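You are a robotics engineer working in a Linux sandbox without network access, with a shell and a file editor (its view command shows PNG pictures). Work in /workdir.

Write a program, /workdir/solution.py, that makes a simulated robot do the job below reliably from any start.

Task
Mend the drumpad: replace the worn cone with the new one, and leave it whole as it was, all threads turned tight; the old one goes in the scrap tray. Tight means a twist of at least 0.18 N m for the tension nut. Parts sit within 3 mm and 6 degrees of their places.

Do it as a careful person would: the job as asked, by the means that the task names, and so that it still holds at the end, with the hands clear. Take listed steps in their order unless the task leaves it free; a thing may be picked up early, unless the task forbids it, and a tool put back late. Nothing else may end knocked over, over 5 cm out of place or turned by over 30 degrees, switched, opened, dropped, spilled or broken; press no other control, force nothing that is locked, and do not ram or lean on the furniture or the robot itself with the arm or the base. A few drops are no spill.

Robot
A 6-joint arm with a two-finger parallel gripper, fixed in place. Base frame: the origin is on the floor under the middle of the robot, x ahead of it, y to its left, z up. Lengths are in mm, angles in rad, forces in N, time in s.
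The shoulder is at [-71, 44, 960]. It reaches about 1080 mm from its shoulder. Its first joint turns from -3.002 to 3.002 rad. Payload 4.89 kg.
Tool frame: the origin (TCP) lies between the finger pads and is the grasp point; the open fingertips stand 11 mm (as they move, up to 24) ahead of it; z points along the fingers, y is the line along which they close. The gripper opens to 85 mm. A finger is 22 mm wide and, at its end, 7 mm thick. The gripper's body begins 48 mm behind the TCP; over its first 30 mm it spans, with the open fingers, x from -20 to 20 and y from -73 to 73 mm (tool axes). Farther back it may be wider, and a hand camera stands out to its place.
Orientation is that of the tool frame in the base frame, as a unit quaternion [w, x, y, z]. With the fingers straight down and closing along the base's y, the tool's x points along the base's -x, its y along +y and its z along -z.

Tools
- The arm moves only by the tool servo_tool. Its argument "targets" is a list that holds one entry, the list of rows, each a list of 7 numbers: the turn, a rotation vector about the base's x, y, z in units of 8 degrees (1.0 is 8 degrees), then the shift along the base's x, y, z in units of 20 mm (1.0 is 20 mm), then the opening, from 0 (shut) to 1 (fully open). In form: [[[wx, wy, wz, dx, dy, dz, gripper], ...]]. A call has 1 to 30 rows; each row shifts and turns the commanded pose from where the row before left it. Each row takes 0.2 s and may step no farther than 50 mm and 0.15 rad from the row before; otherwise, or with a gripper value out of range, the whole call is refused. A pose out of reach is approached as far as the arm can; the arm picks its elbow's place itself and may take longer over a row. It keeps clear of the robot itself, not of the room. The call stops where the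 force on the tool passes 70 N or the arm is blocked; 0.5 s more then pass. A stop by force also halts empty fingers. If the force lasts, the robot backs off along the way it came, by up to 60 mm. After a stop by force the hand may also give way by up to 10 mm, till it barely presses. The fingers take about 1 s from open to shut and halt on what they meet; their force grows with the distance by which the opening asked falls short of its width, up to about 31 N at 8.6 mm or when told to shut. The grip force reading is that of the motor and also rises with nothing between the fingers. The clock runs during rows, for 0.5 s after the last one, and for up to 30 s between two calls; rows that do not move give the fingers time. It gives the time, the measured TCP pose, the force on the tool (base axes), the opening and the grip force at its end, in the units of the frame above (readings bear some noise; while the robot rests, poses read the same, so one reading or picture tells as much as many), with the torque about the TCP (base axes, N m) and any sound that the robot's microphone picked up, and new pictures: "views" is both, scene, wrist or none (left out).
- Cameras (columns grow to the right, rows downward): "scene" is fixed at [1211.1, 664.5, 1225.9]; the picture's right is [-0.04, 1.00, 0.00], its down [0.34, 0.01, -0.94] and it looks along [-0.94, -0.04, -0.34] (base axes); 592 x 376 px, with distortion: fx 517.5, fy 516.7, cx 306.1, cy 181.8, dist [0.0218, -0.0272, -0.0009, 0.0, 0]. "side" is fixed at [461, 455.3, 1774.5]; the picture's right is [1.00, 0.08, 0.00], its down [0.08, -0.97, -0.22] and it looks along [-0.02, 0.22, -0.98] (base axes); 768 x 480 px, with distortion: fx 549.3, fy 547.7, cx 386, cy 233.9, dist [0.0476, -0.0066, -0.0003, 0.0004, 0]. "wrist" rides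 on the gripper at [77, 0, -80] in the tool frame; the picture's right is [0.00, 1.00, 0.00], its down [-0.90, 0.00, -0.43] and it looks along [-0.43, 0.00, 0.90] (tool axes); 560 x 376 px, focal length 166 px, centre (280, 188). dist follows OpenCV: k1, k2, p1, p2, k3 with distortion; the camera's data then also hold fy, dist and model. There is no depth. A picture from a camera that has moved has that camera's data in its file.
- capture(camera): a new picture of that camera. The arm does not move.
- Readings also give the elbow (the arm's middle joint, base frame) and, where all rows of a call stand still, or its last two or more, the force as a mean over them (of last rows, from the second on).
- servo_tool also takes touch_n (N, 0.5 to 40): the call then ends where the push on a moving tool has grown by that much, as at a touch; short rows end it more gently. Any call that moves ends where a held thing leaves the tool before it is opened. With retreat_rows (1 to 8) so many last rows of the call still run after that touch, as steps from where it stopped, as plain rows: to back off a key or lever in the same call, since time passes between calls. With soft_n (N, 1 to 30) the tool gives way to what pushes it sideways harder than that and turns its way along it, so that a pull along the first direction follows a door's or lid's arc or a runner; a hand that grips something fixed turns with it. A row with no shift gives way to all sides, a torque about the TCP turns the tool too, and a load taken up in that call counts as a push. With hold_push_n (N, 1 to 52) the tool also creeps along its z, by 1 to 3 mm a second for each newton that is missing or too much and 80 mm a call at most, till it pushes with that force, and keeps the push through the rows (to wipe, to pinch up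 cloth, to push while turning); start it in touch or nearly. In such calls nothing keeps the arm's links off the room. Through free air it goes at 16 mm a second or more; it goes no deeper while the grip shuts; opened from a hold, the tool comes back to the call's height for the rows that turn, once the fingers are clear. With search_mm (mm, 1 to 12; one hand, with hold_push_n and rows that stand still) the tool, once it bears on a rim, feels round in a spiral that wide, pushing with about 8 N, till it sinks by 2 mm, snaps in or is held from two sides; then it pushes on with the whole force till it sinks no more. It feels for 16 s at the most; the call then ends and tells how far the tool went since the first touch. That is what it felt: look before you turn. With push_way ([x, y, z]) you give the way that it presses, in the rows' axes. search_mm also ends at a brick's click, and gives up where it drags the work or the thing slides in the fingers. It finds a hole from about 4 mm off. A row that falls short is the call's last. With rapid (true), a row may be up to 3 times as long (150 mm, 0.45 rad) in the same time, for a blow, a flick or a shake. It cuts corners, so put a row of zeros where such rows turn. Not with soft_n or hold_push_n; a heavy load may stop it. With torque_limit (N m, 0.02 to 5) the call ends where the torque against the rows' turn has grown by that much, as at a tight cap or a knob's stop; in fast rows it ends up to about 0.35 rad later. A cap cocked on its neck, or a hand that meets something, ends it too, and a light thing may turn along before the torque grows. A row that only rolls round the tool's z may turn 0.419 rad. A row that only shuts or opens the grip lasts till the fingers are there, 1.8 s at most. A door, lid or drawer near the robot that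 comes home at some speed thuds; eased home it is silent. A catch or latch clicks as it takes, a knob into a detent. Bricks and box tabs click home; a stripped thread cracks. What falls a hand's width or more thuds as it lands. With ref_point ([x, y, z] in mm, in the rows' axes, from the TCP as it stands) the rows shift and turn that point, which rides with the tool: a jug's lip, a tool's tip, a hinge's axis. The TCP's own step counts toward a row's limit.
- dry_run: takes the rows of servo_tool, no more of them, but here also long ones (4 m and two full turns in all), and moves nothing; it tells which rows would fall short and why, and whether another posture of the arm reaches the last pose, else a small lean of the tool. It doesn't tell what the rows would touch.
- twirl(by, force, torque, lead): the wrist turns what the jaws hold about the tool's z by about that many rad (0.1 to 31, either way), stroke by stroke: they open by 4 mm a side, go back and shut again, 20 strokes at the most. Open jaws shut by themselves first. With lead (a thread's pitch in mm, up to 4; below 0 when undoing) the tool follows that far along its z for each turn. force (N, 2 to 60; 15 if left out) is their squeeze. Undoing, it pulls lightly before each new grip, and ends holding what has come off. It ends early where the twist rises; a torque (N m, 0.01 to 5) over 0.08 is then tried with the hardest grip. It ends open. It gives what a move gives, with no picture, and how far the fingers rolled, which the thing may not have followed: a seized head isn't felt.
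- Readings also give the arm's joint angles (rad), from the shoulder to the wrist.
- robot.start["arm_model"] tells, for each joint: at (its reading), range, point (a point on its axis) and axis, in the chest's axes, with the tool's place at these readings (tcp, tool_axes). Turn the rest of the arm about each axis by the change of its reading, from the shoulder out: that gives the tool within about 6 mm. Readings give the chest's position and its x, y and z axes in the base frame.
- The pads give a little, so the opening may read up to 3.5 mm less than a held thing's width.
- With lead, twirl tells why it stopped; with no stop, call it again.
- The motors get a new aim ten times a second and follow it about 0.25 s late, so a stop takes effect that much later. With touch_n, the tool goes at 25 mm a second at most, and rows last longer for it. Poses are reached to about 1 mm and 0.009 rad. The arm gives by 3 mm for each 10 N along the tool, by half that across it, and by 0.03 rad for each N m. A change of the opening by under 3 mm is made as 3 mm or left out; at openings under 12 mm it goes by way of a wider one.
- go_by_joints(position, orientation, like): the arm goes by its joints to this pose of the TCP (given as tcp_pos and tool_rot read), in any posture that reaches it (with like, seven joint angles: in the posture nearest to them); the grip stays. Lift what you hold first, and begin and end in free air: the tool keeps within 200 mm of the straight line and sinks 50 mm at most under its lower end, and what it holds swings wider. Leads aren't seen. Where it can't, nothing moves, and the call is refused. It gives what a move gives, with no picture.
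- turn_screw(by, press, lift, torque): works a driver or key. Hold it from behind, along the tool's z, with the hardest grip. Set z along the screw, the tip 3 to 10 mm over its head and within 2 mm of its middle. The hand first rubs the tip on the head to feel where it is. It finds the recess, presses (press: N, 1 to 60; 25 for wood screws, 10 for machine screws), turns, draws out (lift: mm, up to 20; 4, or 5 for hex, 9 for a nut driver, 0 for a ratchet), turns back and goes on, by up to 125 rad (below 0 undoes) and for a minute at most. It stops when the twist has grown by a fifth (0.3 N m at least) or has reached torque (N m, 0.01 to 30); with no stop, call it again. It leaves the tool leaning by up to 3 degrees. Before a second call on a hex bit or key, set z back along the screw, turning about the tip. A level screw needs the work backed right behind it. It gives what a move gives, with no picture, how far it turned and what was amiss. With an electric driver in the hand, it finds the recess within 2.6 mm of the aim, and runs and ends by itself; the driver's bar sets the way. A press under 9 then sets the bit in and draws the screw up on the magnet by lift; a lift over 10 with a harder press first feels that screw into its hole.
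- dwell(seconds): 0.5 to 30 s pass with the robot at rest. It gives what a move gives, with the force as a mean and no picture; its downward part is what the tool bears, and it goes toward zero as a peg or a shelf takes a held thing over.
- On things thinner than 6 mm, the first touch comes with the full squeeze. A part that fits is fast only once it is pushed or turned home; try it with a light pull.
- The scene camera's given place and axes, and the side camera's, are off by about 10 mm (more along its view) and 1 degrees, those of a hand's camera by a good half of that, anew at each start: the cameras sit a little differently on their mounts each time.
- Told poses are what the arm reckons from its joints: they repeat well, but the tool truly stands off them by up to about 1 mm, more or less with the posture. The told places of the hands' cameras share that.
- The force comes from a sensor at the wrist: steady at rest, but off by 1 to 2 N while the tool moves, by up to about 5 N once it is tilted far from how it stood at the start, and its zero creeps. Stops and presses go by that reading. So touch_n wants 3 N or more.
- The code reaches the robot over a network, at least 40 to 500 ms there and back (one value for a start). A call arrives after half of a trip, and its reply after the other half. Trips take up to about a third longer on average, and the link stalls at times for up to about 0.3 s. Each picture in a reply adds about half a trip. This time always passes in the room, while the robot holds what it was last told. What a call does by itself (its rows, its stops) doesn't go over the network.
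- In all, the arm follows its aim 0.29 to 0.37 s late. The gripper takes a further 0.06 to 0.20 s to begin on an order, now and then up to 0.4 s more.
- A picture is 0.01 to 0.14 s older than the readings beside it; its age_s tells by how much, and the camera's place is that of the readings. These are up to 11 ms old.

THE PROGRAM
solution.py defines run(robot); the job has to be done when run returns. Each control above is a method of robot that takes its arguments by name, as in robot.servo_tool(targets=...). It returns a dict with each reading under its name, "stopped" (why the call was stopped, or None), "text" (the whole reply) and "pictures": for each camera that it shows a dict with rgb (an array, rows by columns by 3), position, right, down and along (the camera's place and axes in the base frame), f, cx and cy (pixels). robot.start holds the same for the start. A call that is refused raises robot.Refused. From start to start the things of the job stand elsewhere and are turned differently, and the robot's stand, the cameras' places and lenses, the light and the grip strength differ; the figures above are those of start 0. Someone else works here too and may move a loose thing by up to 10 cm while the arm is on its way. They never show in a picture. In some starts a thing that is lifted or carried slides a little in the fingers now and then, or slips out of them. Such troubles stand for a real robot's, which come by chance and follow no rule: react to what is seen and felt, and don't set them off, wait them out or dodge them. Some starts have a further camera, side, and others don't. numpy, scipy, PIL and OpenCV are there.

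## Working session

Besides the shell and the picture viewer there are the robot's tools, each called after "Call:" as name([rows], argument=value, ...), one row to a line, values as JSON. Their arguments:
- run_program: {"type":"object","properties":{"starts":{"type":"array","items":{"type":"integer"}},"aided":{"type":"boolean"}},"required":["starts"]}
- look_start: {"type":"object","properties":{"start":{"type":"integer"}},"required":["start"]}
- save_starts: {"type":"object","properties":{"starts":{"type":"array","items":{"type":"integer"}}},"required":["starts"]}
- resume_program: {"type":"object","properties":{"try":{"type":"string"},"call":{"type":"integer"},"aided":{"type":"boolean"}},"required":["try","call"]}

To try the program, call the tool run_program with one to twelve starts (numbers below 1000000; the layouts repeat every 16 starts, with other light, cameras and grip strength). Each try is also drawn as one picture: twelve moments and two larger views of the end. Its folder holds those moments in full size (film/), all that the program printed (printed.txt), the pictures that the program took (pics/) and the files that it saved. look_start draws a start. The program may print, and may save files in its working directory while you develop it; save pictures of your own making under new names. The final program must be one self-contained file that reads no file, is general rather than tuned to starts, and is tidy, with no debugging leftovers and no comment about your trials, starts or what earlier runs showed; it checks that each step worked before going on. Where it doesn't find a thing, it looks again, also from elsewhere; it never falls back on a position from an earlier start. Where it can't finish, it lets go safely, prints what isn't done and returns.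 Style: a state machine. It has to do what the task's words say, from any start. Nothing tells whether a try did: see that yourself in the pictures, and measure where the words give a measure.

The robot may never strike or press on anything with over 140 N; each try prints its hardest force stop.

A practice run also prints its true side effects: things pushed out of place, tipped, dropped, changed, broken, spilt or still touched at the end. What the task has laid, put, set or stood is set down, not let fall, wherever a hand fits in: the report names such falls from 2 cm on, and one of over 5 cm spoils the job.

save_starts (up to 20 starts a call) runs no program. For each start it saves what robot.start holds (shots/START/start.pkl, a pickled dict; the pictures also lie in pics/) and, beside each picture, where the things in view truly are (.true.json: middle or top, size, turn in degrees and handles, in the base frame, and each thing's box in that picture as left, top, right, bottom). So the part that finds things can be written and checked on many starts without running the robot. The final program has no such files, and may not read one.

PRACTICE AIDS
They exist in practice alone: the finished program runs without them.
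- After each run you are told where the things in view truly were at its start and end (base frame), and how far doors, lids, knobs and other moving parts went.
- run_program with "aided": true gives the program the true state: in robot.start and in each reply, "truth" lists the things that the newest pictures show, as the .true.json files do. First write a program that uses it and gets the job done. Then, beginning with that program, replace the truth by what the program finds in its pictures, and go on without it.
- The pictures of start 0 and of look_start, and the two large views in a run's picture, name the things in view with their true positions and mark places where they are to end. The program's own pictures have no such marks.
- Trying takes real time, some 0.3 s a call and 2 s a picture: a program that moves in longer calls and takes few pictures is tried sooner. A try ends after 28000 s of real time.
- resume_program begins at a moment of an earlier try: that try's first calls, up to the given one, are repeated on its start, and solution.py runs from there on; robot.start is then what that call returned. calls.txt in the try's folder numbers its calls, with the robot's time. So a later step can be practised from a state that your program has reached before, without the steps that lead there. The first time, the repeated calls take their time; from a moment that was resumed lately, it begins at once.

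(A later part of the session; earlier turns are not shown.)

```bash
cd /workdir; cat src/d_*.py src/e_*.py
```

```text
# ---------------------------------------------------------------- pictures

def fingertips(width):
    """How far the fingertips stand ahead of the TCP."""
    return 23.5 - 12.5 * (width / 85.0) ** 2.2


class View:
    """A picture with its camera. A mount is a correction of the camera: a shift and a turn in its own axes."""

    def __init__(self, picture, mount=None, width=None):
        self.rgb = np.ascontiguousarray(picture["rgb"], np.float32)
        self.light = np.log(self.rgb.mean(2) + 12.0)
        self.told_place = np.array(picture["position"], float)
        self.told_axes = np.array([picture[name] for name in ("right", "down", "along")], float).T
        self.focal = np.array([picture["f"], picture.get("fy", picture["f"])])
        self.middle = np.array([picture["cx"], picture["cy"]])
        self.dist = picture.get("dist", np.zeros(5))
        self.remount(np.zeros(6) if mount is None else mount)
        self.clear = np.ones(self.light.shape, np.float32)
        if width is not None:
            self.hide_fingers(width)

    def remount(self, mount):
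        self.place = self.told_place + self.told_axes @ mount[:3]
        self.axes = self.told_axes @ turn(mount[3:])

    def within(self, origin, axes):
        """The same view in the frame of a thing."""
        other = copy(self)
        other.place, other.axes = (self.place - origin) @ axes, axes.T @ self.axes
        return other

    def hide_fingers(self, width):
        """Marks the part of a wrist picture that the gripper covers."""
        half, tip = width / 2, fingertips(width)
        for side in (-1, 1):
            self.hide([(x, side * y, z) for x in (-12, 12) for y in (half - 1.5, half + 9) for z in (tip + 1, tip - 40)])
            self.hide([(x, side * y, z) for x in (-12, 20)
                       for y, z in ((half + 1, tip - 38), (half + 25, tip - 44), (half / 4 + 70, -95), (6, -95))])
        self.hide([(x, y, z) for x in (-12, 36) for y in (-40, 40) for z in (-57, -85)])

    def hide(self, tool_points):
        local = (np.array(tool_points, float) - CAMERA_PLACE) @ CAMERA_AXES
        self.clear[self.cover(self.told_place + local @ self.told_axes.T)] = 0.0

    def cover(self, points):
        """The pixels that a convex thing covers."""
        mask = np.zeros(self.light.shape, np.uint8)
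        return cv2.fillConvexPoly(mask, cv2.convexHull(np.round(self.pixels(points)).astype(np.int32)), 1) > 0

    def pixels(self, points):
        local = (points - self.place) @ self.axes
        depth = np.maximum(local[..., 2], 1.0)
        x, y = np.clip(local[..., 0] / depth, -2, 2), np.clip(local[..., 1] / depth, -2, 2)
        k1, k2, p1, p2, k3 = self.dist
        r2 = np.minimum(x * x + y * y, 1.0)
        gain = 1 + r2 * (k1 + r2 * (k2 + r2 * k3))
        bent = np.stack([x * gain + 2 * p1 * x * y + p2 * (r2 + 2 * x * x),
                         y * gain + 2 * p2 * x * y + p1 * (r2 + 2 * y * y)], -1)
        return bent * self.focal + self.middle - 0.5

    def on_level(self, pixels, z):
        """Where the rays of wrist camera pixels meet a level plane."""
        rays = at((pixels + 0.5 - self.middle) / self.focal, 1.0) @ self.axes.T
        return self.place + rays * ((z - self.place[2]) / np.minimum(rays[..., 2], -1e-3))[..., None]

    def sample(self, image, points, beyond=0.0):
        """An image's values at points in space."""
        pixels = self.pixels(points).astype(np.float32).reshape(-1, points.shape[-2], 2)
        values = cv2.remap(image, pixels, None, cv2.INTER_LINEAR, borderMode=cv2.BORDER_CONSTANT, borderValue=beyond)
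        return values.reshape(points.shape[:-1] + image.shape[2:])

    def sees(self, points):
        return self.sample(self.clear, points) > 0.99

    @cached_property
    def edges(self):
        """The edges as a field of vectors at twice their normals' angle, about 1 long on any clear edge."""
        colour = cv2.GaussianBlur(np.log(self.rgb + 25.0), (0, 0), 0.7)
        down, right = np.gradient(colour, axis=(0, 1))
        field = np.dstack([(right ** 2 - down ** 2).mean(2), (2 * right * down).mean(2)])
        scale = cv2.dilate(length(field), np.ones((5, 5))) + FAINT_EDGE ** 2
        return (field * (cv2.erode(self.clear, np.ones((3, 3))) / scale)[..., None]).astype(np.float32)

    def on_edges(self, ends):
        """How well strokes lie along edges, from -1 to 1. Their ends are pixels, in rows of strokes."""
        edges = cv2.remap(self.edges, ends.mean(2).astype(np.float32), None, cv2.INTER_LINEAR)
        return -np.sum(edges * unit(2 * bearing(ends[:, :, 1] - ends[:, :, 0])), axis=-1)

    def light_at(self, points):
        """The light at points in space, nan where they aren't seen."""
        return self.sample(np.where(self.clear > 0, self.light, np.nan).astype(np.float32), points, np.nan)

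    def erase(self, strokes):
        """Takes the edges along some strokes out."""
        lines = np.round(self.pixels(strokes)).astype(np.int32)
        self.edges[cv2.polylines(np.zeros(self.light.shape, np.uint8), lines, False, 1, 2) > 0] = 0.0


def grid(centre, half, step):
    """Level places on a square grid, rows along y and columns along x."""
    ticks = np.arange(-round(half / step), round(half / step) + 1) * step
    return np.stack(np.meshgrid(ticks, ticks), -1) + np.asarray(centre)[:2]


def shifted(image, offset):
    """An image of a grid, read at an offset in cells."""
    matrix = np.array([[1, 0, -offset[0]], [0, 1, -offset[1]]], np.float32)
    return cv2.warpAffine(image, matrix, image.shape[1::-1], borderValue=np.nan)


def peak(score, places):
    index = np.unravel_index(np.argmax(score), score.shape)
    return places[index], float(score[index])


def ring_score(view, places, z):
    """How much each place of a grid looks like the middle of a dark hoop round a light mesh."""
    step = places[0, 1, 0] - places[0, 0, 0]
    light = view.light_at(at(places, z))
    inside = cv2.GaussianBlur(light, (3, 3), 0)
    contrasts = []
    for way in unit(np.arange(20) * TAU / 20) / step:
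        ring = np.fmin(shifted(light, way * (HOOP_RADIUS - 4)), shifted(light, way * (HOOP_RADIUS - 1)))
        contrasts.append(np.minimum(shifted(inside, way * 62), shifted(inside, way * 32)) - ring)
    contrasts = np.sort(np.nan_to_num(np.minimum(contrasts, 0.9)), axis=0)
    return np.maximum(contrasts[1:10].mean(0), 0.0)


def circle(centre, radius, angles):
    return at(centre[:2] + np.asarray(radius)[..., None] * unit(angles), centre[2])


def all_round(count):
    return np.arange(count) * TAU / count


def outline(view, ring, span):
    """Pixels on a ring's outline, within a span of where it is expected, with their weights.

    A ring is a level circle: centre, radius, kind and side. The kind is "lighter" or "darker" (on the outside),
    "either", or "line" for a thin dark stroke. The side is 1 for the part toward the camera, -1 for the rest, 0 for all.
    """
    centre, radius, kind, side = ring
    angles = all_round(144 if radius > 40 else 48)
    pixel = max((centre - view.place) @ view.axes[:, 2], 30.0) / view.focal[0]
    reach = int(3 * span / pixel) + 9
    points = circle(centre, radius + np.arange(-reach, reach + 1)[None, :] * pixel / 3, angles[:, None])
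    light = ndimage.gaussian_filter1d(view.sample(view.light, points), 0.7, axis=0, mode="wrap")
    order = 2 if kind == "line" else 1
    strength = ndimage.gaussian_filter1d(light, 2.4, axis=1, order=order)[:, 8:-8] * 3 ** order
    strength = {"darker": -strength, "either": np.abs(strength)}.get(kind, strength)
    rays, best = np.arange(len(angles)), 1 + np.argmax(strength[:, 1:-1], axis=1)
    before, top, after = (strength[rays, best + k] for k in (-1, 0, 1))
    good = (top > 0.012) & (top > before) & (top > after) & view.sees(points).all(1)
    good &= side * (unit(angles) @ (view.place - centre)[:2] - radius) >= 0
    part = (before - after) / (2 * np.minimum(before + after - 2 * top, -1e-9))
    found = points[rays, best + 8] + part[:, None] * (points[rays, best + 9] - points[rays, best + 8])
    return view.pixels(found[good]), np.sqrt(np.minimum(top[good] / 0.06, 1.0) / len(angles))


def misfit(view, ring, pixels):
    """How far outline pixels lie off a ring, in pixels, with strays toned down."""
    centre, radius = ring[:2]
    points = view.on_level(pixels, centre[2])
    off = (length(points[:, :2] - centre[:2]) - radius) * view.focal[0] / ((points - view.place) @ view.axes[:, 2])
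    return off / (1 + (off / 0.5) ** 2) ** 0.25


def contrast(kind, inner, middle, outer):
    """How much the light across an outline looks like a kind of outline."""
    step = np.minimum(inner, outer) - middle if kind == "line" else outer - inner
    return np.nan_to_num(np.clip({"darker": -step, "either": np.abs(step)}.get(kind, step), -0.1, 0.22))


def circle_score(view, places, z, radius, kind, least_gap=0.0):
    """How clearly a circle's outline shows round each place of a grid."""
    step = places[0, 1, 0] - places[0, 0, 0]
    gap = max(1.2 * ((at(places.mean((0, 1)), z) - view.place) @ view.axes[:, 2]) / view.focal[0], step, least_gap)
    light = view.light_at(at(places, z))
    ways = unit(all_round(24)) / step
    return sum(contrast(kind, *(shifted(light, way * (radius + k * gap)) for k in (-1, 0, 1))) for way in ways) / len(ways)


def find_spot(view, near, z, half):
    """The middle of a head whose mesh is at z, by the hoop and then by the small circle, and how clear the hoop is."""
    places = grid(near, half + 100, 2.0)
    rough, score = peak(ring_score(view, places, z + 13) * (length(places - near[:2]) < half), places)
    places = grid(rough, 30, 0.5)
    return peak(circle_score(view, places, z, SPOT_RADIUS, "line") * (length(places - rough) < 12), places)[0], score


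class RingFit:
    """Fits values to the outlines of rings in some views. Subclasses give the rings and the views for the values."""

    def __init__(self, views, guess, spread):
        self.views, self.guess, self.spread = views, np.array(guess, float), np.array(spread, float)
        self.values, self.marks = self.guess.copy(), []

    def seen_from(self, values):
        return self.views

    def refine(self, spans, count=None):
        for span in spans:
            self.solve([(v, r, *outline(view, ring, span)) for v, view in enumerate(self.seen_from(self.values))
                        for r, ring in enumerate(self.rings(self.values)[:count])])
        return self

    def misfits(self, values):
        views, rings = self.seen_from(values), self.rings(values)
        return [misfit(views[v], rings[r], pixels) for v, r, pixels, _ in self.marks]

    def solve(self, marks):
        def residuals(change):
            values = self.guess + change * self.spread
            return np.concatenate([off * mark[3] for off, mark in zip(self.misfits(values), marks)] + [change * 0.1])

        self.marks = marks
        self.values = self.guess + least_squares(residuals, (self.values - self.guess) / self.spread).x * self.spread

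    def support(self, *rings):
        """The share of some rings' outline that shows where the fit puts it, as a mean over the views."""
        return sum(np.sum(mark[3][np.abs(off) < 0.55] ** 2)
                   for off, mark in zip(self.misfits(self.values), self.marks) if mark[1] in rings) / len(self.views)


def head_rings(origin):
    """The rings of the hoop and the head, over the point of the table under the drum's middle."""
    return [(origin + UP * MESH_HEIGHT, SPOT_RADIUS, "line", 0),
            (origin + UP * HOOP_TOP, HOOP_RADIUS, "lighter", -1), (origin + UP * RIM_TOP, RIM_RADIUS, "darker", -1)]


def best_third(score, places, centre, angles):
    """The bearing at which three places on the circle of studs score best together."""
    cells = (centre + STUD_CIRCLE * unit(angles[:, None] + THIRDS) - places[0, 0]) / (places[0, 1, 0] - places[0, 0, 0])
    return angles[np.argmax(ndimage.map_coordinates(score, cells.T[::-1], order=1).sum(0))]


class DrumFit(RingFit):
    """The wrist camera's mount (6 values), the foot of the drum (3) and the bearing of a nut, from several sides."""

    def __init__(self, views, foot):
        super().__init__(views, [0] * 6 + [*foot, 0], [6, 6, 6, 0.012, 0.012, 0.012, 30, 30, 30, 0.1])
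        spots = [head_rings(at(find_spot(view, foot, foot[2] + MESH_HEIGHT, 40)[0], foot[2]))[0] for view in views]
        self.solve([(v, 0, *outline(view, spot, 2.0)) for v, (view, spot) in enumerate(zip(views, spots))])
        self.refine((3.0, 2.0), 3)
        places = grid(self.values[6:8], 125, 0.7)
        score = sum(circle_score(view, places, self.values[8] + NUT_TOP, NUT_RADIUS, "either") for view in views)
        self.guess[9] = self.values[9] = best_third(score, places, self.values[6:8], all_round(720)[:240])
        self.refine((2.5, 1.5, 1.2))

    def seen_from(self, values):
        for view in self.views:
            view.remount(values[:6])
        return self.views

    def rings(self, values):
        tops = circle(values[6:9] + UP * NUT_TOP, STUD_CIRCLE, values[9] + THIRDS)
        return head_rings(values[6:9]) + [(top, NUT_RADIUS, "either", 0) for top in tops]

    def set_table(self, z):
        """Takes a felt height of the table; the pictures alone can't tell it from the camera's height."""
        self.guess[8] = self.values[8] = z
        self.spread[8] = 0.003
        self.solve(self.marks)
        self.refine((1.5,))


class PoseFit(RingFit):
    """The pose of a thing that has rings round its own axis: the place of a pivot (3 values) and its tilt (2)."""

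    def __init__(self, own_rings, views, middle, axes, pivot, spread):
        tilt = split(axes @ np.diag([1.0, -1.0, -1.0]))[1]
        super().__init__(views, [*pivot, *tilt[:2]], spread)
        self.own_rings, self.lever, self.level_axes = own_rings, turn(-tilt) @ (middle - pivot), turn(-tilt) @ axes

    def frame(self, values):
        tilt = turn(at(values[3:], 0.0))
        return values[:3] + tilt @ self.lever, tilt @ self.level_axes

    def seen_from(self, values):
        return [view.within(*self.frame(values)) for view in self.views]

    def rings(self, values):
        return self.own_rings
```

```bash
cd /workdir; cat src/f_*.py
```

```text
# ---------------------------------------------------------------- the things

def posts(xy, radius, top):
    """Upright cylinders that stand for a thing when poses are planned: x, y, radius and the z of the top."""
    xy = np.reshape(xy, (-1, 2))
    return np.column_stack([xy, np.broadcast_to(radius, len(xy)), np.broadcast_to(top, len(xy))])


def strokes_of(curves):
    return np.vstack([np.stack([curve[:-1], curve[1:]], 1) for curve in curves])


def closed_ring(radius, height):
    return at(radius * unit(np.linspace(0, TAU, int(min(2.5 * radius, 70)) + 4)), height)


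class Thing:
    """A rigid thing at a pose. Subclasses give its contour as short strokes and points on its outside, in its own axes."""

    colour = None

    def __init__(self, name, middle=(0.0, 0.0, 0.0), way=0.0):
        self.name, self.middle, self.axes = name, np.array(middle, float), turn(UP * way)

    def posed(self, middle, axes):
        other = copy(self)
        other.middle, other.axes = middle, axes
        return other

    @property
    def tilt(self):
        return np.arccos(np.clip(self.axes[2, 2], -1, 1))

    @property
    def way(self):
        """The bearing of the x axis; a thing that is not upright leans that way."""
        return bearing(self.axes[:, 1]) - np.pi / 2

    def parts(self):
        return [self]

    def points(self):
        return self.middle + self.outside() @ self.axes.T

    def strokes(self, view):
        return self.middle + self.contour((view.place - self.middle) @ self.axes) @ self.axes.T

    def match(self, views, shifts=np.zeros((1, 3))):
        """How well the contour lies on edges, with the thing shifted by each of some vectors."""
        score, total = np.zeros(len(shifts)), 0.0
        for view in views:
            strokes = self.strokes(view)
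            ends = view.pixels(strokes[view.sees(strokes).all(1)]).astype(np.float32)
            if len(ends):
                steps = ends[:, 1] - ends[:, 0]
                moves = (view.pixels(self.middle + shifts) - view.pixels(self.middle)).astype(np.float32)
                edges = cv2.remap(view.edges, ends.mean(1) + moves[:, None], None, cv2.INTER_LINEAR)
                score -= np.tensordot(edges, unit(2 * bearing(steps)) * length(steps)[:, None], 2)
                total += length(steps).sum()
        return score / np.sqrt((total + 30) * 100 * len(views))

    def adjusted(self, views, half, step, turns=(0.0,)):
        """The best match nearby, shifted on the level and turned, with its score."""
        shifts = at(grid((0, 0), half, step).reshape(-1, 2), 0.0)
        turned = [turn(UP * change) @ self.axes for change in turns]
        scores = np.array([self.posed(self.middle, axes).match(views, shifts) for axes in turned])
        row, column = np.unravel_index(np.argmax(scores), scores.shape)
        return self.posed(self.middle + shifts[column], turned[row]), float(scores[row, column])


class Tray(Thing):
    colour, CLEAR, FAINT = "red", 0.3, 0.25

    @staticmethod
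    def rim(half):
        ways = unit(np.linspace(0, TAU, 73))
        return at(half * ways / np.sum(ways ** 12, 1)[:, None] ** (1 / 12), TRAY_TOP)

    def contour(self, eye):
        return strokes_of([self.rim(TRAY_HALF), self.rim(TRAY_HALF - 3)])

    def outside(self):
        return self.rim(TRAY_HALF - 2)

    def posts(self):
        return posts(self.points()[:, :2], 4, self.middle[2] + TRAY_TOP)

    def contains(self, point):
        return np.abs((point - self.middle) @ self.axes)[:2].max() < TRAY_HALF - 6

    def recognised(self, views, place, half):
        tray = self.posed(place, np.eye(3)).adjusted(views, half, 2.0, all_round(96)[:24])[0]
        return tray.adjusted(views, 3, 0.5, np.arange(-3, 4) * 0.02)


class Piece(Thing):
    """A small turned part that rests at one of some tilts.

    Its profile gives radius and height from the foot up. A hold gives, for one of those tilts, a height on the
    piece's axis, the place of that point between the pads, the width there and the leans of the hand, the best first.
    """

    def __init__(self, name, colour=None):
        super().__init__(name)
        self.colour = colour
        self.radii, self.heights = np.array(self.PROFILE).T
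        self.half = self.heights[-1] / 2

    def resting(self, place, tilt=0.0, way=0.0):
        lowest = np.min((self.heights - self.half) * np.cos(tilt) - self.radii * np.sin(tilt))
        return self.posed(place - UP * lowest, turn(UP * way) @ turn([0.0, tilt, 0.0]))

    def resting_tilt(self):
        return min(self.HOLDS, key=lambda tilt: abs(tilt - self.tilt))

    def lies(self):
        return 0 < self.resting_tilt() < np.pi

    def is_held_well(self, place, axes):
        """Whether fingers at a pose are on its sides, at the height of its hold."""
        height, between_pads = self.HOLDS[self.resting_tilt()][:2]
        return abs(self.axes[:, 2] @ axes[:, 1]) < 0.5 and length(place + axes @ between_pads - self.point(height)) < 10

    def point(self, height):
        return self.middle + self.axes[:, 2] * (height - self.half)

    def crests(self):
        """Points on top of the piece on which a fingertip can bear."""
        top = self.points()[:, 2].max()
        if not self.lies():
            return [at(self.middle, top)]
        low = self.point(self.HOLDS[self.resting_tilt()][0])
        return [at(low, top), self.point(5.0) + UP * self.radii[0]]

    def outside(self):
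        return np.vstack([at(radius * unit(all_round(12)), height - self.half) for radius, height in self.PROFILE])

    def posts(self):
        middles = np.array([self.point(height) for height in self.heights])
        return posts(middles[:, :2], self.radii + 1, middles[:, 2] + self.radii * np.sin(self.tilt))

    def contour(self, eye):
        eye = eye + UP * self.half
        curves = [closed_ring(*rim) for rim in self.RIMS]
        for (r0, h0), (r1, h1) in zip(self.PROFILE, self.PROFILE[1:]):
            cosine = (r0 + (r1 - r0) / max(h1 - h0, 1e-6) * (eye[2] - h0)) / max(length(eye[:2]), 1e-6)
            for side in (-1, 1) if abs(cosine) < 1 and h1 > h0 else ():
                way = unit(bearing(eye) + side * np.arccos(cosine))
                curves.append(np.linspace(at(r0 * way, h0), at(r1 * way, h1), int((h1 - h0) / 2.5) + 2))
        strokes = strokes_of(curves)
        middles = strokes.mean(1, keepdims=True)
        rays = middles + (eye - middles) / length(eye - middles)[..., None] * np.arange(1.5, 44, 1.5)[:, None]
        hidden = length(rays[..., :2]) < np.interp(rays[..., 2], self.heights, self.radii, 0, 0) - 0.6
        return strokes[~hidden.any(1)] - UP * self.half

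    def fitted(self, views, half):
        turns = np.arange(-3, 4) if self.lies() else np.zeros(1)
        return self.adjusted(views, half, 1.0, turns * 0.1)[0].adjusted(views, 1.5, 0.25, turns * 0.03)

    def recognised(self, views, place, half):
        """The resting pose near a place that matches best, with its score. An upturned nut is much like a round shadow."""
        poses = [self.resting(place, tilt) for tilt in self.HOLDS]
        rough = [pose.adjusted(views, half, 1.5, all_round(24 if pose.lies() else 1))[0] for pose in poses]
        piece, score = max((piece.fitted(views, 3) for piece in rough), key=lambda found: found[1])
        return piece, score * (0.8 if piece.resting_tilt() == np.pi else 1.0)


class Nut(Piece):
    PROFILE = ((7.1, 0.0), (7.1, 24.0), (NUT_RADIUS, 24.0), (NUT_RADIUS, NUT_LENGTH))
    RIMS = ((3.0, 0.0), PROFILE[0], *PROFILE[2:])
    HOLDS = {0.0: (38.0, (0.0, 0.0, 0.0), 25.6, (0.0, 0.14, 0.28, -0.14, -0.28, 0.4, -0.4)),
             1.33: (29.5, (-3.0, 0.0, 15.0), 25.6, (-0.84, -0.72, -0.95, -0.62, -0.3, 0.0, 0.3)),
             np.pi / 2: (29.5, (-3.0, 0.0, 15.0), 25.6, (-0.84, -0.95, -0.72, -0.62, -0.3, 0.0, 0.3)),
             np.pi: (7.5, (-5.0, 0.0, 17.7), 14.2, (0.7, 0.62, 0.3, 0.0, -0.3))}
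    LET_GO_TILTS, OTHER_WIDTHS, OTHER_TURNS = (0.0, 0.1, 1.55), (14.2, NUT_LENGTH), np.array([-1, 1]) * np.pi / 2
    OPENING, SQUEEZE, POOR_GRIP, CLEAR, FAINT = 46.0, 0.0, -25.0, 0.2, 0.12


class Cone(Piece):
    PROFILE = RIMS = ((17.5, 0.0), (17.5, 17.0), (5.0, 36.0))
    HOLDS = {0.0: (12.0, (0.0, 0.0, 16.0), 27.0, (0.0, 0.12, 0.22, 0.35, -0.22, 0.5, -0.35, -0.5, 0.65, -0.65)),
             np.pi / 2: (10.0, (-3.0, 0.0, 11.5), 27.0, (-0.84, -0.72, -0.6, -0.3, 0.0, 0.3)),
             2.15: (10.0, (-3.0, 0.0, 11.5), 27.0, (-0.95, -0.6, -0.3, 0.0, 0.3))}
    LET_GO_TILTS, OTHER_WIDTHS, OTHER_TURNS = (0.0, 0.3, 0.55, np.pi / 2), (27.0,), all_round(20)
    OPENING, SQUEEZE, POOR_GRIP, CLEAR, FAINT = 50.0, 23.0, -45.0, 0.25, 0.2


class Round(Thing):
    """The head, the hoop or both. The middle is that of the mesh, and the x axis points at an ear.

    An outline gives height, radius, kind and side of a ring. The wall, between two radii, is where the fingers pinch.
    """

    CLEAR, FAINT = 0.8, 0.5

    def __init__(self, middle, axes):
        self.name, self.middle, self.axes = type(self).__name__.lower(), middle, axes

    def own_ears(self):
        return at(STUD_CIRCLE * unit(self.EARS), EAR_TOP - MESH_HEIGHT)

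    def own_rings(self):
        return [(UP * (height - MESH_HEIGHT), *rest) for height, *rest in self.OUTLINES]

    def contour(self, eye):
        return strokes_of([centre + closed_ring(radius, 0.0) for centre, radius, _, _ in self.own_rings()])

    def outside(self):
        mesh = closed_ring(45.0, 0.0)[::4] if self.MESH else np.empty((0, 3))
        return np.vstack([closed_ring(HOOP_RADIUS, self.FOOT - MESH_HEIGHT), mesh, self.own_ears() * 1.1 - UP * 4])

    def ears(self):
        return self.middle + self.own_ears() @ self.axes.T

    def posts(self):
        rim, ears = self.middle + closed_ring(np.mean(self.WALL), self.TOP - MESH_HEIGHT) @ self.axes.T, self.ears()
        mesh = posts(self.middle[:2], RIM_BORE, self.middle[2])[:self.MESH]
        return np.vstack([posts(rim[:, :2], 6, rim[:, 2]), posts(ears[:, :2], 10, ears[:, 2]), mesh])

    def covers(self, thing):
        own = self.posts()
        return (cdist(thing.points()[:, :2], own[:, :2]) - own[:, 2]).min() < 3

    def sits_at(self, other, tilt=0.03):
        """Whether this is where another part is; the turn counts if both have ears."""
        turned = len(self.EARS) and len(other.EARS) and abs(wrap(self.way - other.way, TAU / 3)) > 0.05
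        return length(self.middle - other.middle) < 3.2 and length(self.axes[:, 2] - other.axes[:, 2]) < tilt and not turned

    def outline_scores(self, views, middles, axes, width=1.3):
        """How clearly the outlines show, some pixels wide, at each of many poses near this one."""
        scores = np.zeros(len(middles))
        for view, (centre, radius, kind, side) in product(views, self.own_rings()):
            eye, angles = (view.place - self.middle) @ self.axes - centre, all_round(48 if radius > 40 else 20)
            angles = angles[side * (unit(angles) @ eye[:2] - radius) >= 0]
            if len(angles):
                own = circle(centre, radius + np.array([[-1], [0], [1]]) * width * length(eye) / view.focal[0], angles)
                scores += contrast(kind, *(view.light_at(middles[:, None] + points @ axes.swapaxes(1, 2)) for points in own)).sum(1)
        return scores

    def fitted(self, views, spread, pivot=None):
        """The pose that fits the outlines best, and how much of them shows there. The spread is that of a pivot."""
        pivot = self.middle if pivot is None else pivot
        fit = PoseFit(self.own_rings(), views, self.middle, self.axes, pivot, spread).refine((2.5, 1.5, 1.2))
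        return self.posed(*fit.frame(fit.values)), fit.support(*range(len(self.OUTLINES)))

    def with_ears(self, views):
        """The same pose, turned about its axis to where the ears show that the wall doesn't hide."""
        if not len(self.EARS):
            return self
        turns, scores = all_round(1800) - TAU / 6, 0.0
        ears = at(STUD_CIRCLE * unit(turns), EAR_TOP - MESH_HEIGHT)
        strokes = ears[:, None, None] + strokes_of([closed_ring(HOLE_RADIUS, 0.0), closed_ring(EAR_RADIUS, 0.0)])
        for view in (view.within(self.middle, self.axes) for view in views):
            in_sight = np.sum((ears - view.place)[:, :2] * unit(turns), axis=1) < view.place[2] / 2
            scores += (view.on_edges(view.pixels(strokes)).sum(1) * in_sight).reshape(3, -1).sum(0)
        expected = np.abs(turns[:600]) < 0.06
        return self.posed(self.middle, self.axes @ turn(UP * turns[np.argmax(scores * (1 + 0.4 * expected))]))

    def closed_in_on(self, views, middle):
        """The pose near a middle that shows best, by drawing poses at random round the best ones so far."""
        chance, best, spread = np.random.default_rng(0), np.array([[*middle, 0.0, 0.0]]), np.array([*[self.SLACK] * 3, 0.25, 0.25])
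        for narrow in 0.7 ** np.arange(9):
            values = chance.choice(best, 1500) + chance.normal(size=(1500, 5)) * spread * narrow
            middles, axes = values[:, :3], turn(at(values[:, 3:], 0.0)) @ turn(UP * self.way)
            order = np.argsort(-self.posed(middle, self.axes).outline_scores(views, middles, axes, 1.3 + 1.5 * narrow))
            best = values[order[:30]]
        return self.posed(middles[order[0]], axes[order[0]])

    def recognised(self, views, place, half):
        """The pose near a place that fits best, flat or leaning, with its score."""
        height, radius, gap, step = self.DARK_RING
        places, levels = grid(place, half + radius + 8, step), place[2] + np.arange(4, 100, 8)
        scores = np.array([sum(circle_score(view, places, z + height - MESH_HEIGHT, radius, "line", gap) for view in views)
                           for z in levels])
        scores *= length(places - place[:2]) < half
        peaks = np.argwhere(scores == ndimage.maximum_filter(scores, (5, 15, 15)))
        middles = [at(places[row, column], levels[level]) for level, row, column in peaks[np.argsort(-scores[tuple(peaks.T)])[:3]]]
        seeds = [self] + [self.closed_in_on(views, middle) for middle in middles]
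        part, support = max((seed.fitted(views, [4, 4, 4, 0.05, 0.05]) for seed in seeds), key=lambda found: found[1])
        return part.with_ears(views), support

    def pinches(self):
        """The grasps on the wall, each with its flaw: the camera is not over an ear, or a slant of the fingers dips it."""
        for angle, side in product(all_round(24), (-1, 1)):
            heading = angle + side * np.pi / 2
            tip = at(np.mean(self.WALL) * unit(angle), PINCH_HEIGHT - MESH_HEIGHT - fingertips(0))
            for lean in {0.0, round(-lean_of(self.axes @ attitude(heading)), 1)}:
                axes = leaning(heading, lean)
                place = tip + UP * 11 * abs(np.sin(lean)) - axes[:, 2] * fingertips(0)
                yield (-place @ axes, axes.T), abs(wrap(angle + side * np.pi / 6, TAU / 3)) + max(2.8 * lean, -1.2 * lean)

    def fits_grip(self, width):
        return abs(width - np.ptp(self.WALL)) < 2.2


class Head(Round):
    OUTLINES = ((MESH_HEIGHT, SPOT_RADIUS, "line", 0), (RIM_TOP, RIM_BORE, "either", -1), (RIM_TOP, RIM_RADIUS, "either", -1))
    FOOT, TOP, WALL, MESH, EARS = HEAD_FOOT, RIM_TOP, (RIM_BORE, RIM_RADIUS), True, THIRDS[:0]
    DARK_RING, SLACK = (MESH_HEIGHT, SPOT_RADIUS, 0.0, 1.0), 3.0


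class Hoop(Round):
    OUTLINES = ((HOOP_TOP, HOOP_BORE, "lighter", -1), (HOOP_TOP, HOOP_BORE, "darker", 1),
                (HOOP_TOP, HOOP_RADIUS, "either", -1), (HOOP_TOP, HOOP_RADIUS, "darker", 1))
    FOOT, TOP, WALL, MESH, EARS = HOOP_FOOT, HOOP_TOP, (HOOP_BORE, HOOP_RADIUS), False, THIRDS
    DARK_RING, SLACK = (HOOP_TOP - 3, 84.5, 9.0, 2.0), 10.0


class Stack(Hoop):
    """The head with the hoop on it."""

    OUTLINES = (*Hoop.OUTLINES, Head.OUTLINES[0], (RIM_TOP, RIM_RADIUS, "darker", -1))
    FOOT, WALL, MESH = HEAD_FOOT, (RIM_BORE, HOOP_RADIUS), True

    def parts(self):
        return [Head(self.middle, self.axes), Hoop(self.middle, self.axes)]
```

```bash
cd /workdir; cat src/g_*.py
```

```text
# ---------------------------------------------------------------- the bench

def find_leaflet(views, centre, table, bearings):
    """The stud behind which the leaflet leans, the distance of its foot and its slant, by where the views agree."""
    across, heights = np.meshgrid(np.arange(-160, 161, 4.0), np.arange(24, 170, 4.0))

    def agreement(plane):
        back, foot, slant = plane
        depth = foot + slant * across + LEAFLET_LEAN * heights
        points = at(centre + across[..., None] * unit(back - np.pi / 2) + depth[..., None] * unit(back), table + heights)
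        details = []
        for view in views:
            light = view.sample(view.light, points)
            detail = cv2.GaussianBlur(light, (0, 0), 1.0) - cv2.GaussianBlur(light, (0, 0), 3.0)
            details.append(np.clip(detail, -0.1, 0.1) * cv2.erode(view.sees(points).astype(np.uint8), np.ones((7, 7))))
        return np.mean(np.sum(details, 0) ** 2 - np.sum(np.square(details), 0))

    back, foot, slant = max(product(bearings, np.arange(112, 260, 7.0), (-0.06, 0.0, 0.06)), key=agreement)
    return max(product([back], foot + np.arange(-6, 7, 2.0), slant + np.arange(-3, 4) * 0.02), key=agreement)


def find_edge(views, centre, table, way):
    """How far the table top goes on from the drum in one direction, as far as the views show."""
    along, outward = np.meshgrid(np.arange(-280, 281, 4.0), np.arange(130, 380, 2.0))
    points = at(centre + outward[..., None] * unit(way) + along[..., None] * unit(way + np.pi / 2), table)
    steps = []
    for view in views:
        colour, seen = cv2.GaussianBlur(np.log(view.sample(view.rgb, points) + 12), (1, 3), 0), view.sees(points)
        steps.append(np.where(seen[4:] & seen[:-4], length(colour[4:] - colour[:-4]), np.nan))
    strength = np.ma.median(np.ma.masked_invalid(np.hstack(steps)), axis=1).filled(0.0)
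    return outward[2 + np.argmax(strength), 0] if strength.max() > max(0.1, 3 * np.median(strength)) else outward[-1, 0]


def hand_points(opening):
    """Points on the outside of the fingers, their links, the gripper's body and the camera, in the tool frame."""
    half, tip = opening / 2, fingertips(opening)
    sections = [(tip, 11, half + 7), (tip - 16, 11, half + 9), (tip - 30, 12, half + 12), (tip - 39, 19, half + 24),
                (tip - 54, 20, half / 2 + 47), (-48, 20, 73), (-70, 20, 73)]
    fingers = [(x * thick, side * (half + (wide - half) * part), z) for z, thick, wide in sections
               for x in (-1, 0, 1) for side in (-1, 1) for part in (0, 0.5, 1)]
    ring = unit(all_round(12))
    body = [at(radius * ring, z) for radius, z in ((40, -62.0), (50, -74.0), (50, -100.0), (50, -130.0), (55, -190.0))]
    return np.vstack([fingers, *body,
                      at(CAMERA_PLACE[:2] + 16 * ring, -66.0), at(CAMERA_PLACE[:2] + 30 * ring, -86.0)])


class Bench:
    """The table, the drum's shell, the leaflet that leans behind it and the things whose places are known."""

    def __init__(self, fit, views):
        self.centre, self.table = fit.values[6:8].copy(), fit.values[8]
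        self.back, self.foot, self.slant = find_leaflet(views, self.centre, self.table, fit.values[9] + THIRDS)
        self.left, self.front, self.right = (find_edge(views, self.centre, self.table, self.back + way) for way in all_round(4)[1:])
        ring = circle(self.point(self.centre), np.array([[140.0], [160.0], [180.0]]), all_round(60))
        tints = [(np.log(view.sample(view.rgb, ring) + 12) - view.sample(view.light, ring)[..., None])[view.sees(ring)]
                 for view in views]
        self.cast = np.median(np.vstack(tints), axis=0)
        self.build()

    def build(self):
        centre, table, ways = self.centre, self.table, unit(self.back + THIRDS)
        self.frame = np.array([unit(self.back - np.pi / 2), unit(self.back)]).T
        self.studs = dict(zip(NUTS, centre + STUD_CIRCLE * ways))
        self.seat = Stack(self.point(centre, MESH_HEIGHT), turn(UP * self.back))
        self.things, self.decoys = {}, []
        self.posts = {"cup": posts(centre, 21, table + CUP_TOP), "shell": np.vstack([
            posts(centre + 73 * unit(all_round(120)), 4, table + SHELL_TOP), posts(centre, 70, table + SHELL_FLOOR),
            posts([self.beside(x, -100) for x in (-18, 0, 18)], 16, table + 8),
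            posts([self.beside(x, 0) for x in range(-60, 61, 12)], 12, table + CUP_FLOOR - 3),
            posts([centre + radius * ways for radius in (80, 89)], 9.5, table + LUG_TOP),
            posts(centre + STUD_CIRCLE * ways, 9, table + HEAD_FOOT), posts(centre + STUD_CIRCLE * ways, 4, table + STUD_TOP)])}

    def put(self, thing):
        self.things[thing.name], self.posts[thing.name] = thing, thing.posts()

    def remove(self, name):
        self.posts.pop(name, None)
        return self.things.pop(name, None)

    def shun(self, xy):
        """Keeps things from being put at a place again."""
        self.posts["shunned"] = np.vstack([self.posts.get("shunned", np.empty((0, 4))), posts(xy[:2], 10, self.table + 5)])

    def rules_out(self, thing):
        """Whether a piece's place is off the table, that of a known thing, or that of something that only looks like a piece."""
        if not isinstance(thing, Piece):
            return False
        others = [other for other in (*self.things.values(), *self.decoys) if isinstance(other, Piece)]
        inside = self.gaps(thing.middle[None], ("cup", "stack", "hoop", "head", "shunned"))[0] < -3
        return inside or self.inset(thing.middle) < 0 or any(length(other.middle - thing.middle) < 15 for other in others)

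    def hides(self, thing, view):
        return self.gaps(np.linspace(thing.middle, view.place, 60), (thing.name, "cup", "shunned")).min() < 0

    def on_stud(self, name, rise):
        return Nut(name).resting(self.point(self.studs[name], NUT_TOP - NUT_LENGTH + rise))

    def in_cup(self, cone):
        return cone.resting(self.point(self.centre, CUP_FLOOR))

    def laid(self, part, xy, way):
        return part.posed(self.point(xy, MESH_HEIGHT - part.FOOT), turn(UP * way))

    def lies_flat(self, part):
        return part.sits_at(self.laid(part, part.middle, part.way), 0.04)

    def settled(self, part):
        """A round part's pose, made exact if it is on its seat or flat on the table."""
        if part.sits_at(self.seat):
            return part.posed(self.seat.middle, self.seat.axes)
        return self.laid(part, part.middle, part.way) if self.lies_flat(part) else part

    def point(self, xy, height=0.0):
        return at(xy, self.table + height)

    def beside(self, right, back):
        return self.centre + self.frame @ (right, back)

    def before_leaflet(self, points, height=0.0):
        x, y = np.moveaxis((points[..., :2] - self.centre) @ self.frame, -1, 0)
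        return self.foot + self.slant * x + LEAFLET_LEAN * height - y

    def inset(self, points):
        """How far places lie inside the table's edges."""
        x, y = np.moveaxis((points[..., :2] - self.centre) @ self.frame, -1, 0)
        return np.minimum(np.minimum(self.left + x, self.right - x), self.front + y)

    def gaps(self, points, skip=(), ducking=False):
        """How far each point in space is from the nearest thing. Only when ducking is there room under what sits on the drum."""
        others = np.vstack([posts(self.centre, 0, 0)] + [these for name, these in self.posts.items() if name not in skip])
        heights = points[:, 2] - self.table
        apart = np.maximum(cdist(points[:, :2], others[:, :2]) - others[:, 2], points[:, 2:] - others[:, 3])
        if ducking:
            on_drum = others[:, 3] > self.table + SHELL_TOP + 5
            apart[:, on_drum] = np.maximum(apart[:, on_drum], HEAD_FOOT - 8 - heights[:, None])
        return np.minimum(apart.min(1), np.maximum(0.89 * self.before_leaflet(points, heights), heights - LEAFLET_TOP))

    def floor(self, xy):
        """The point of whatever bears a small thing at a level place."""
        head, tray = self.things.get("stack", self.things.get("head")), self.things.get("tray")
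        if head and length(xy[:2] - head.middle[:2]) < RIM_RADIUS:
            return at(xy, head.middle[2])
        if length(xy[:2] - self.centre) < SHELL_RADIUS:
            return self.point(xy, CUP_FLOOR if length(xy[:2] - self.centre) < 16 else SHELL_FLOOR)
        return self.point(xy, TRAY_FLOOR if tray and tray.contains(self.point(xy)) else 0.0)

    def spots(self, radius, inset, skip=(), hollow=False):
        """Places on the table, away from its corners, with the gap that a disc or a ring would have to all else there."""
        def gap(xy):
            return np.minimum(self.gaps(self.point(xy), skip), length(xy - self.centre) - SHELL_RADIUS)

        places = grid(self.centre, 330, 10.0).reshape(-1, 2)
        places = places[(self.inset(places) > inset) & (length(places - self.beside(-self.left, -self.front)) > radius + 20)]
        gaps = np.min([gap(places + radius * way) for way in unit(all_round(48))], axis=0) - 3 if hollow else gap(places) - radius
        free = gaps > 4
        if "tray" in self.things and not hollow:
            free &= length(places - self.things["tray"].middle[:2]) > TRAY_HALF
        return places[free], gaps[free]

    def nooks(self):
        """Places along the drum and the leaflet's foot, where a small thing is easily overlooked."""
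        by_drum = self.centre + 118 * unit(self.back + all_round(9))
        return [*by_drum, *(self.beside(x, self.foot - 25) for x in (-160, -85, 85, 160))]

    def uncovered(self, view):
        """The pixels that show none of the things whose places are known."""
        mask = ~view.cover(circle(self.point(self.centre), SHELL_RADIUS, all_round(24)))
        for x, y, radius, top in np.vstack(list(self.posts.values())):
            mask &= ~view.cover(np.vstack([circle(at((x, y), z), radius + 4, all_round(8)) for z in (self.table, top + 2)]))
        return mask & ~view.cover(self.things["tray"].points()) if "tray" in self.things else mask

    def bare(self, view):
        """The pixels that show the table top, but for things whose places aren't known."""
        points = view.on_level(np.moveaxis(np.indices(view.light.shape)[::-1], 0, -1), self.table)
        return (self.inset(points) > 7) & (self.before_leaflet(points) > 6) & self.uncovered(view)

    def changes(self, before, view):
        """How much new detail each pixel shows, against an earlier view from the same pose."""
        old, new = (cv2.GaussianBlur(np.log(each.rgb + 25), (0, 0), 0.8) for each in (before, view))
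        excess = np.maximum(new - cv2.dilate(old, np.ones((3, 3))), cv2.erode(old, np.ones((3, 3))) - new).max(2)
        return np.clip(excess - 0.03, 0.0, 0.12) * length(view.edges) * self.uncovered(view)

    def tinted(self, view, colour):
        red, green, blue = np.moveaxis(np.log(view.rgb + 12) - self.cast, 2, 0)
        return {"blue": (blue - red > 0.3) & (blue - green > 0.1),
                "red": (red - green > 0.35) & (red - 2 * green + blue > 0.25),
                "ochre": (green - blue > 0.25) & (2 * green > red + blue)}[colour]

    def recognise(self, thing, views, place, half, rises):
        """A thing's pose near a place, with its score. A cone may be propped up, and its colour counts, but not in the cup."""
        if not isinstance(thing, Cone):
            return thing.recognised(views, place, half)
        sensor, options = circle(self.point(self.centre, CUP_FLOOR), 17.0, all_round(16)), []
        for rise in rises:
            cone, score = thing.recognised(views, place + UP * rise, half)
            tints = np.hstack([self.tinted(view, cone.colour)[view.cover(cone.points()) & ~view.cover(sensor)] for view in views])
            options.append((cone, score * min(0.2 + 1.6 * tints.sum() / (len(tints) + 1), 1.0) - min(rise / 500, 0.03)))
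        return max(options, key=lambda option: option[1])

    def intruder(self, view, place):
        """A coloured thing that shows near a place at which the table should be bare, or None."""
        near = view.cover(circle(place, 70.0, all_round(16))) & self.bare(view) & (view.clear > 0)
        coloured = (thing for thing in self.things.values() if thing.colour)
        return next((thing for thing in coloured if np.sum(self.tinted(view, thing.colour) & near) > 300), None)

    def peaks(self, views, marks, blur):
        """The places on the table at which the marked pixels of some views meet, the clearest first."""
        places = grid(self.centre, 400, 2.0)
        signs = sum(view.sample(mark.astype(np.float32) * view.clear, self.point(places, 18.0)) for view, mark in zip(views, marks))
        signs = ndimage.gaussian_filter(signs * (self.inset(places) > 0) * (self.before_leaflet(places) > 0), blur)
        peaks = (signs == ndimage.maximum_filter(signs, 15)) & (signs > 0.15 * signs.max())
        return places[peaks][np.argsort(-signs[peaks])]

    def leads(self, thing, views):
        """Places near which a thing may be, each with how far round it to look."""
        if isinstance(thing, Round):
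            return [(self.point(thing.middle), 200)]
        marks = [self.tinted(view, thing.colour) if thing.colour else length(view.edges) * self.bare(view) for view in views]
        if isinstance(thing, Tray):
            return [(self.point(xy), 20) for xy in self.peaks(views, marks, 14)[:6]]
        found = [(self.floor(xy), 20) for xy in (thing.middle, *self.peaks(views, marks, 4)[:6])]
        holders = [(self.floor(self.things[name].middle), half)
                   for name, half in (("stack", 66), ("tray", 36)) if name in self.things]
        return found if thing.colour else found + holders
```

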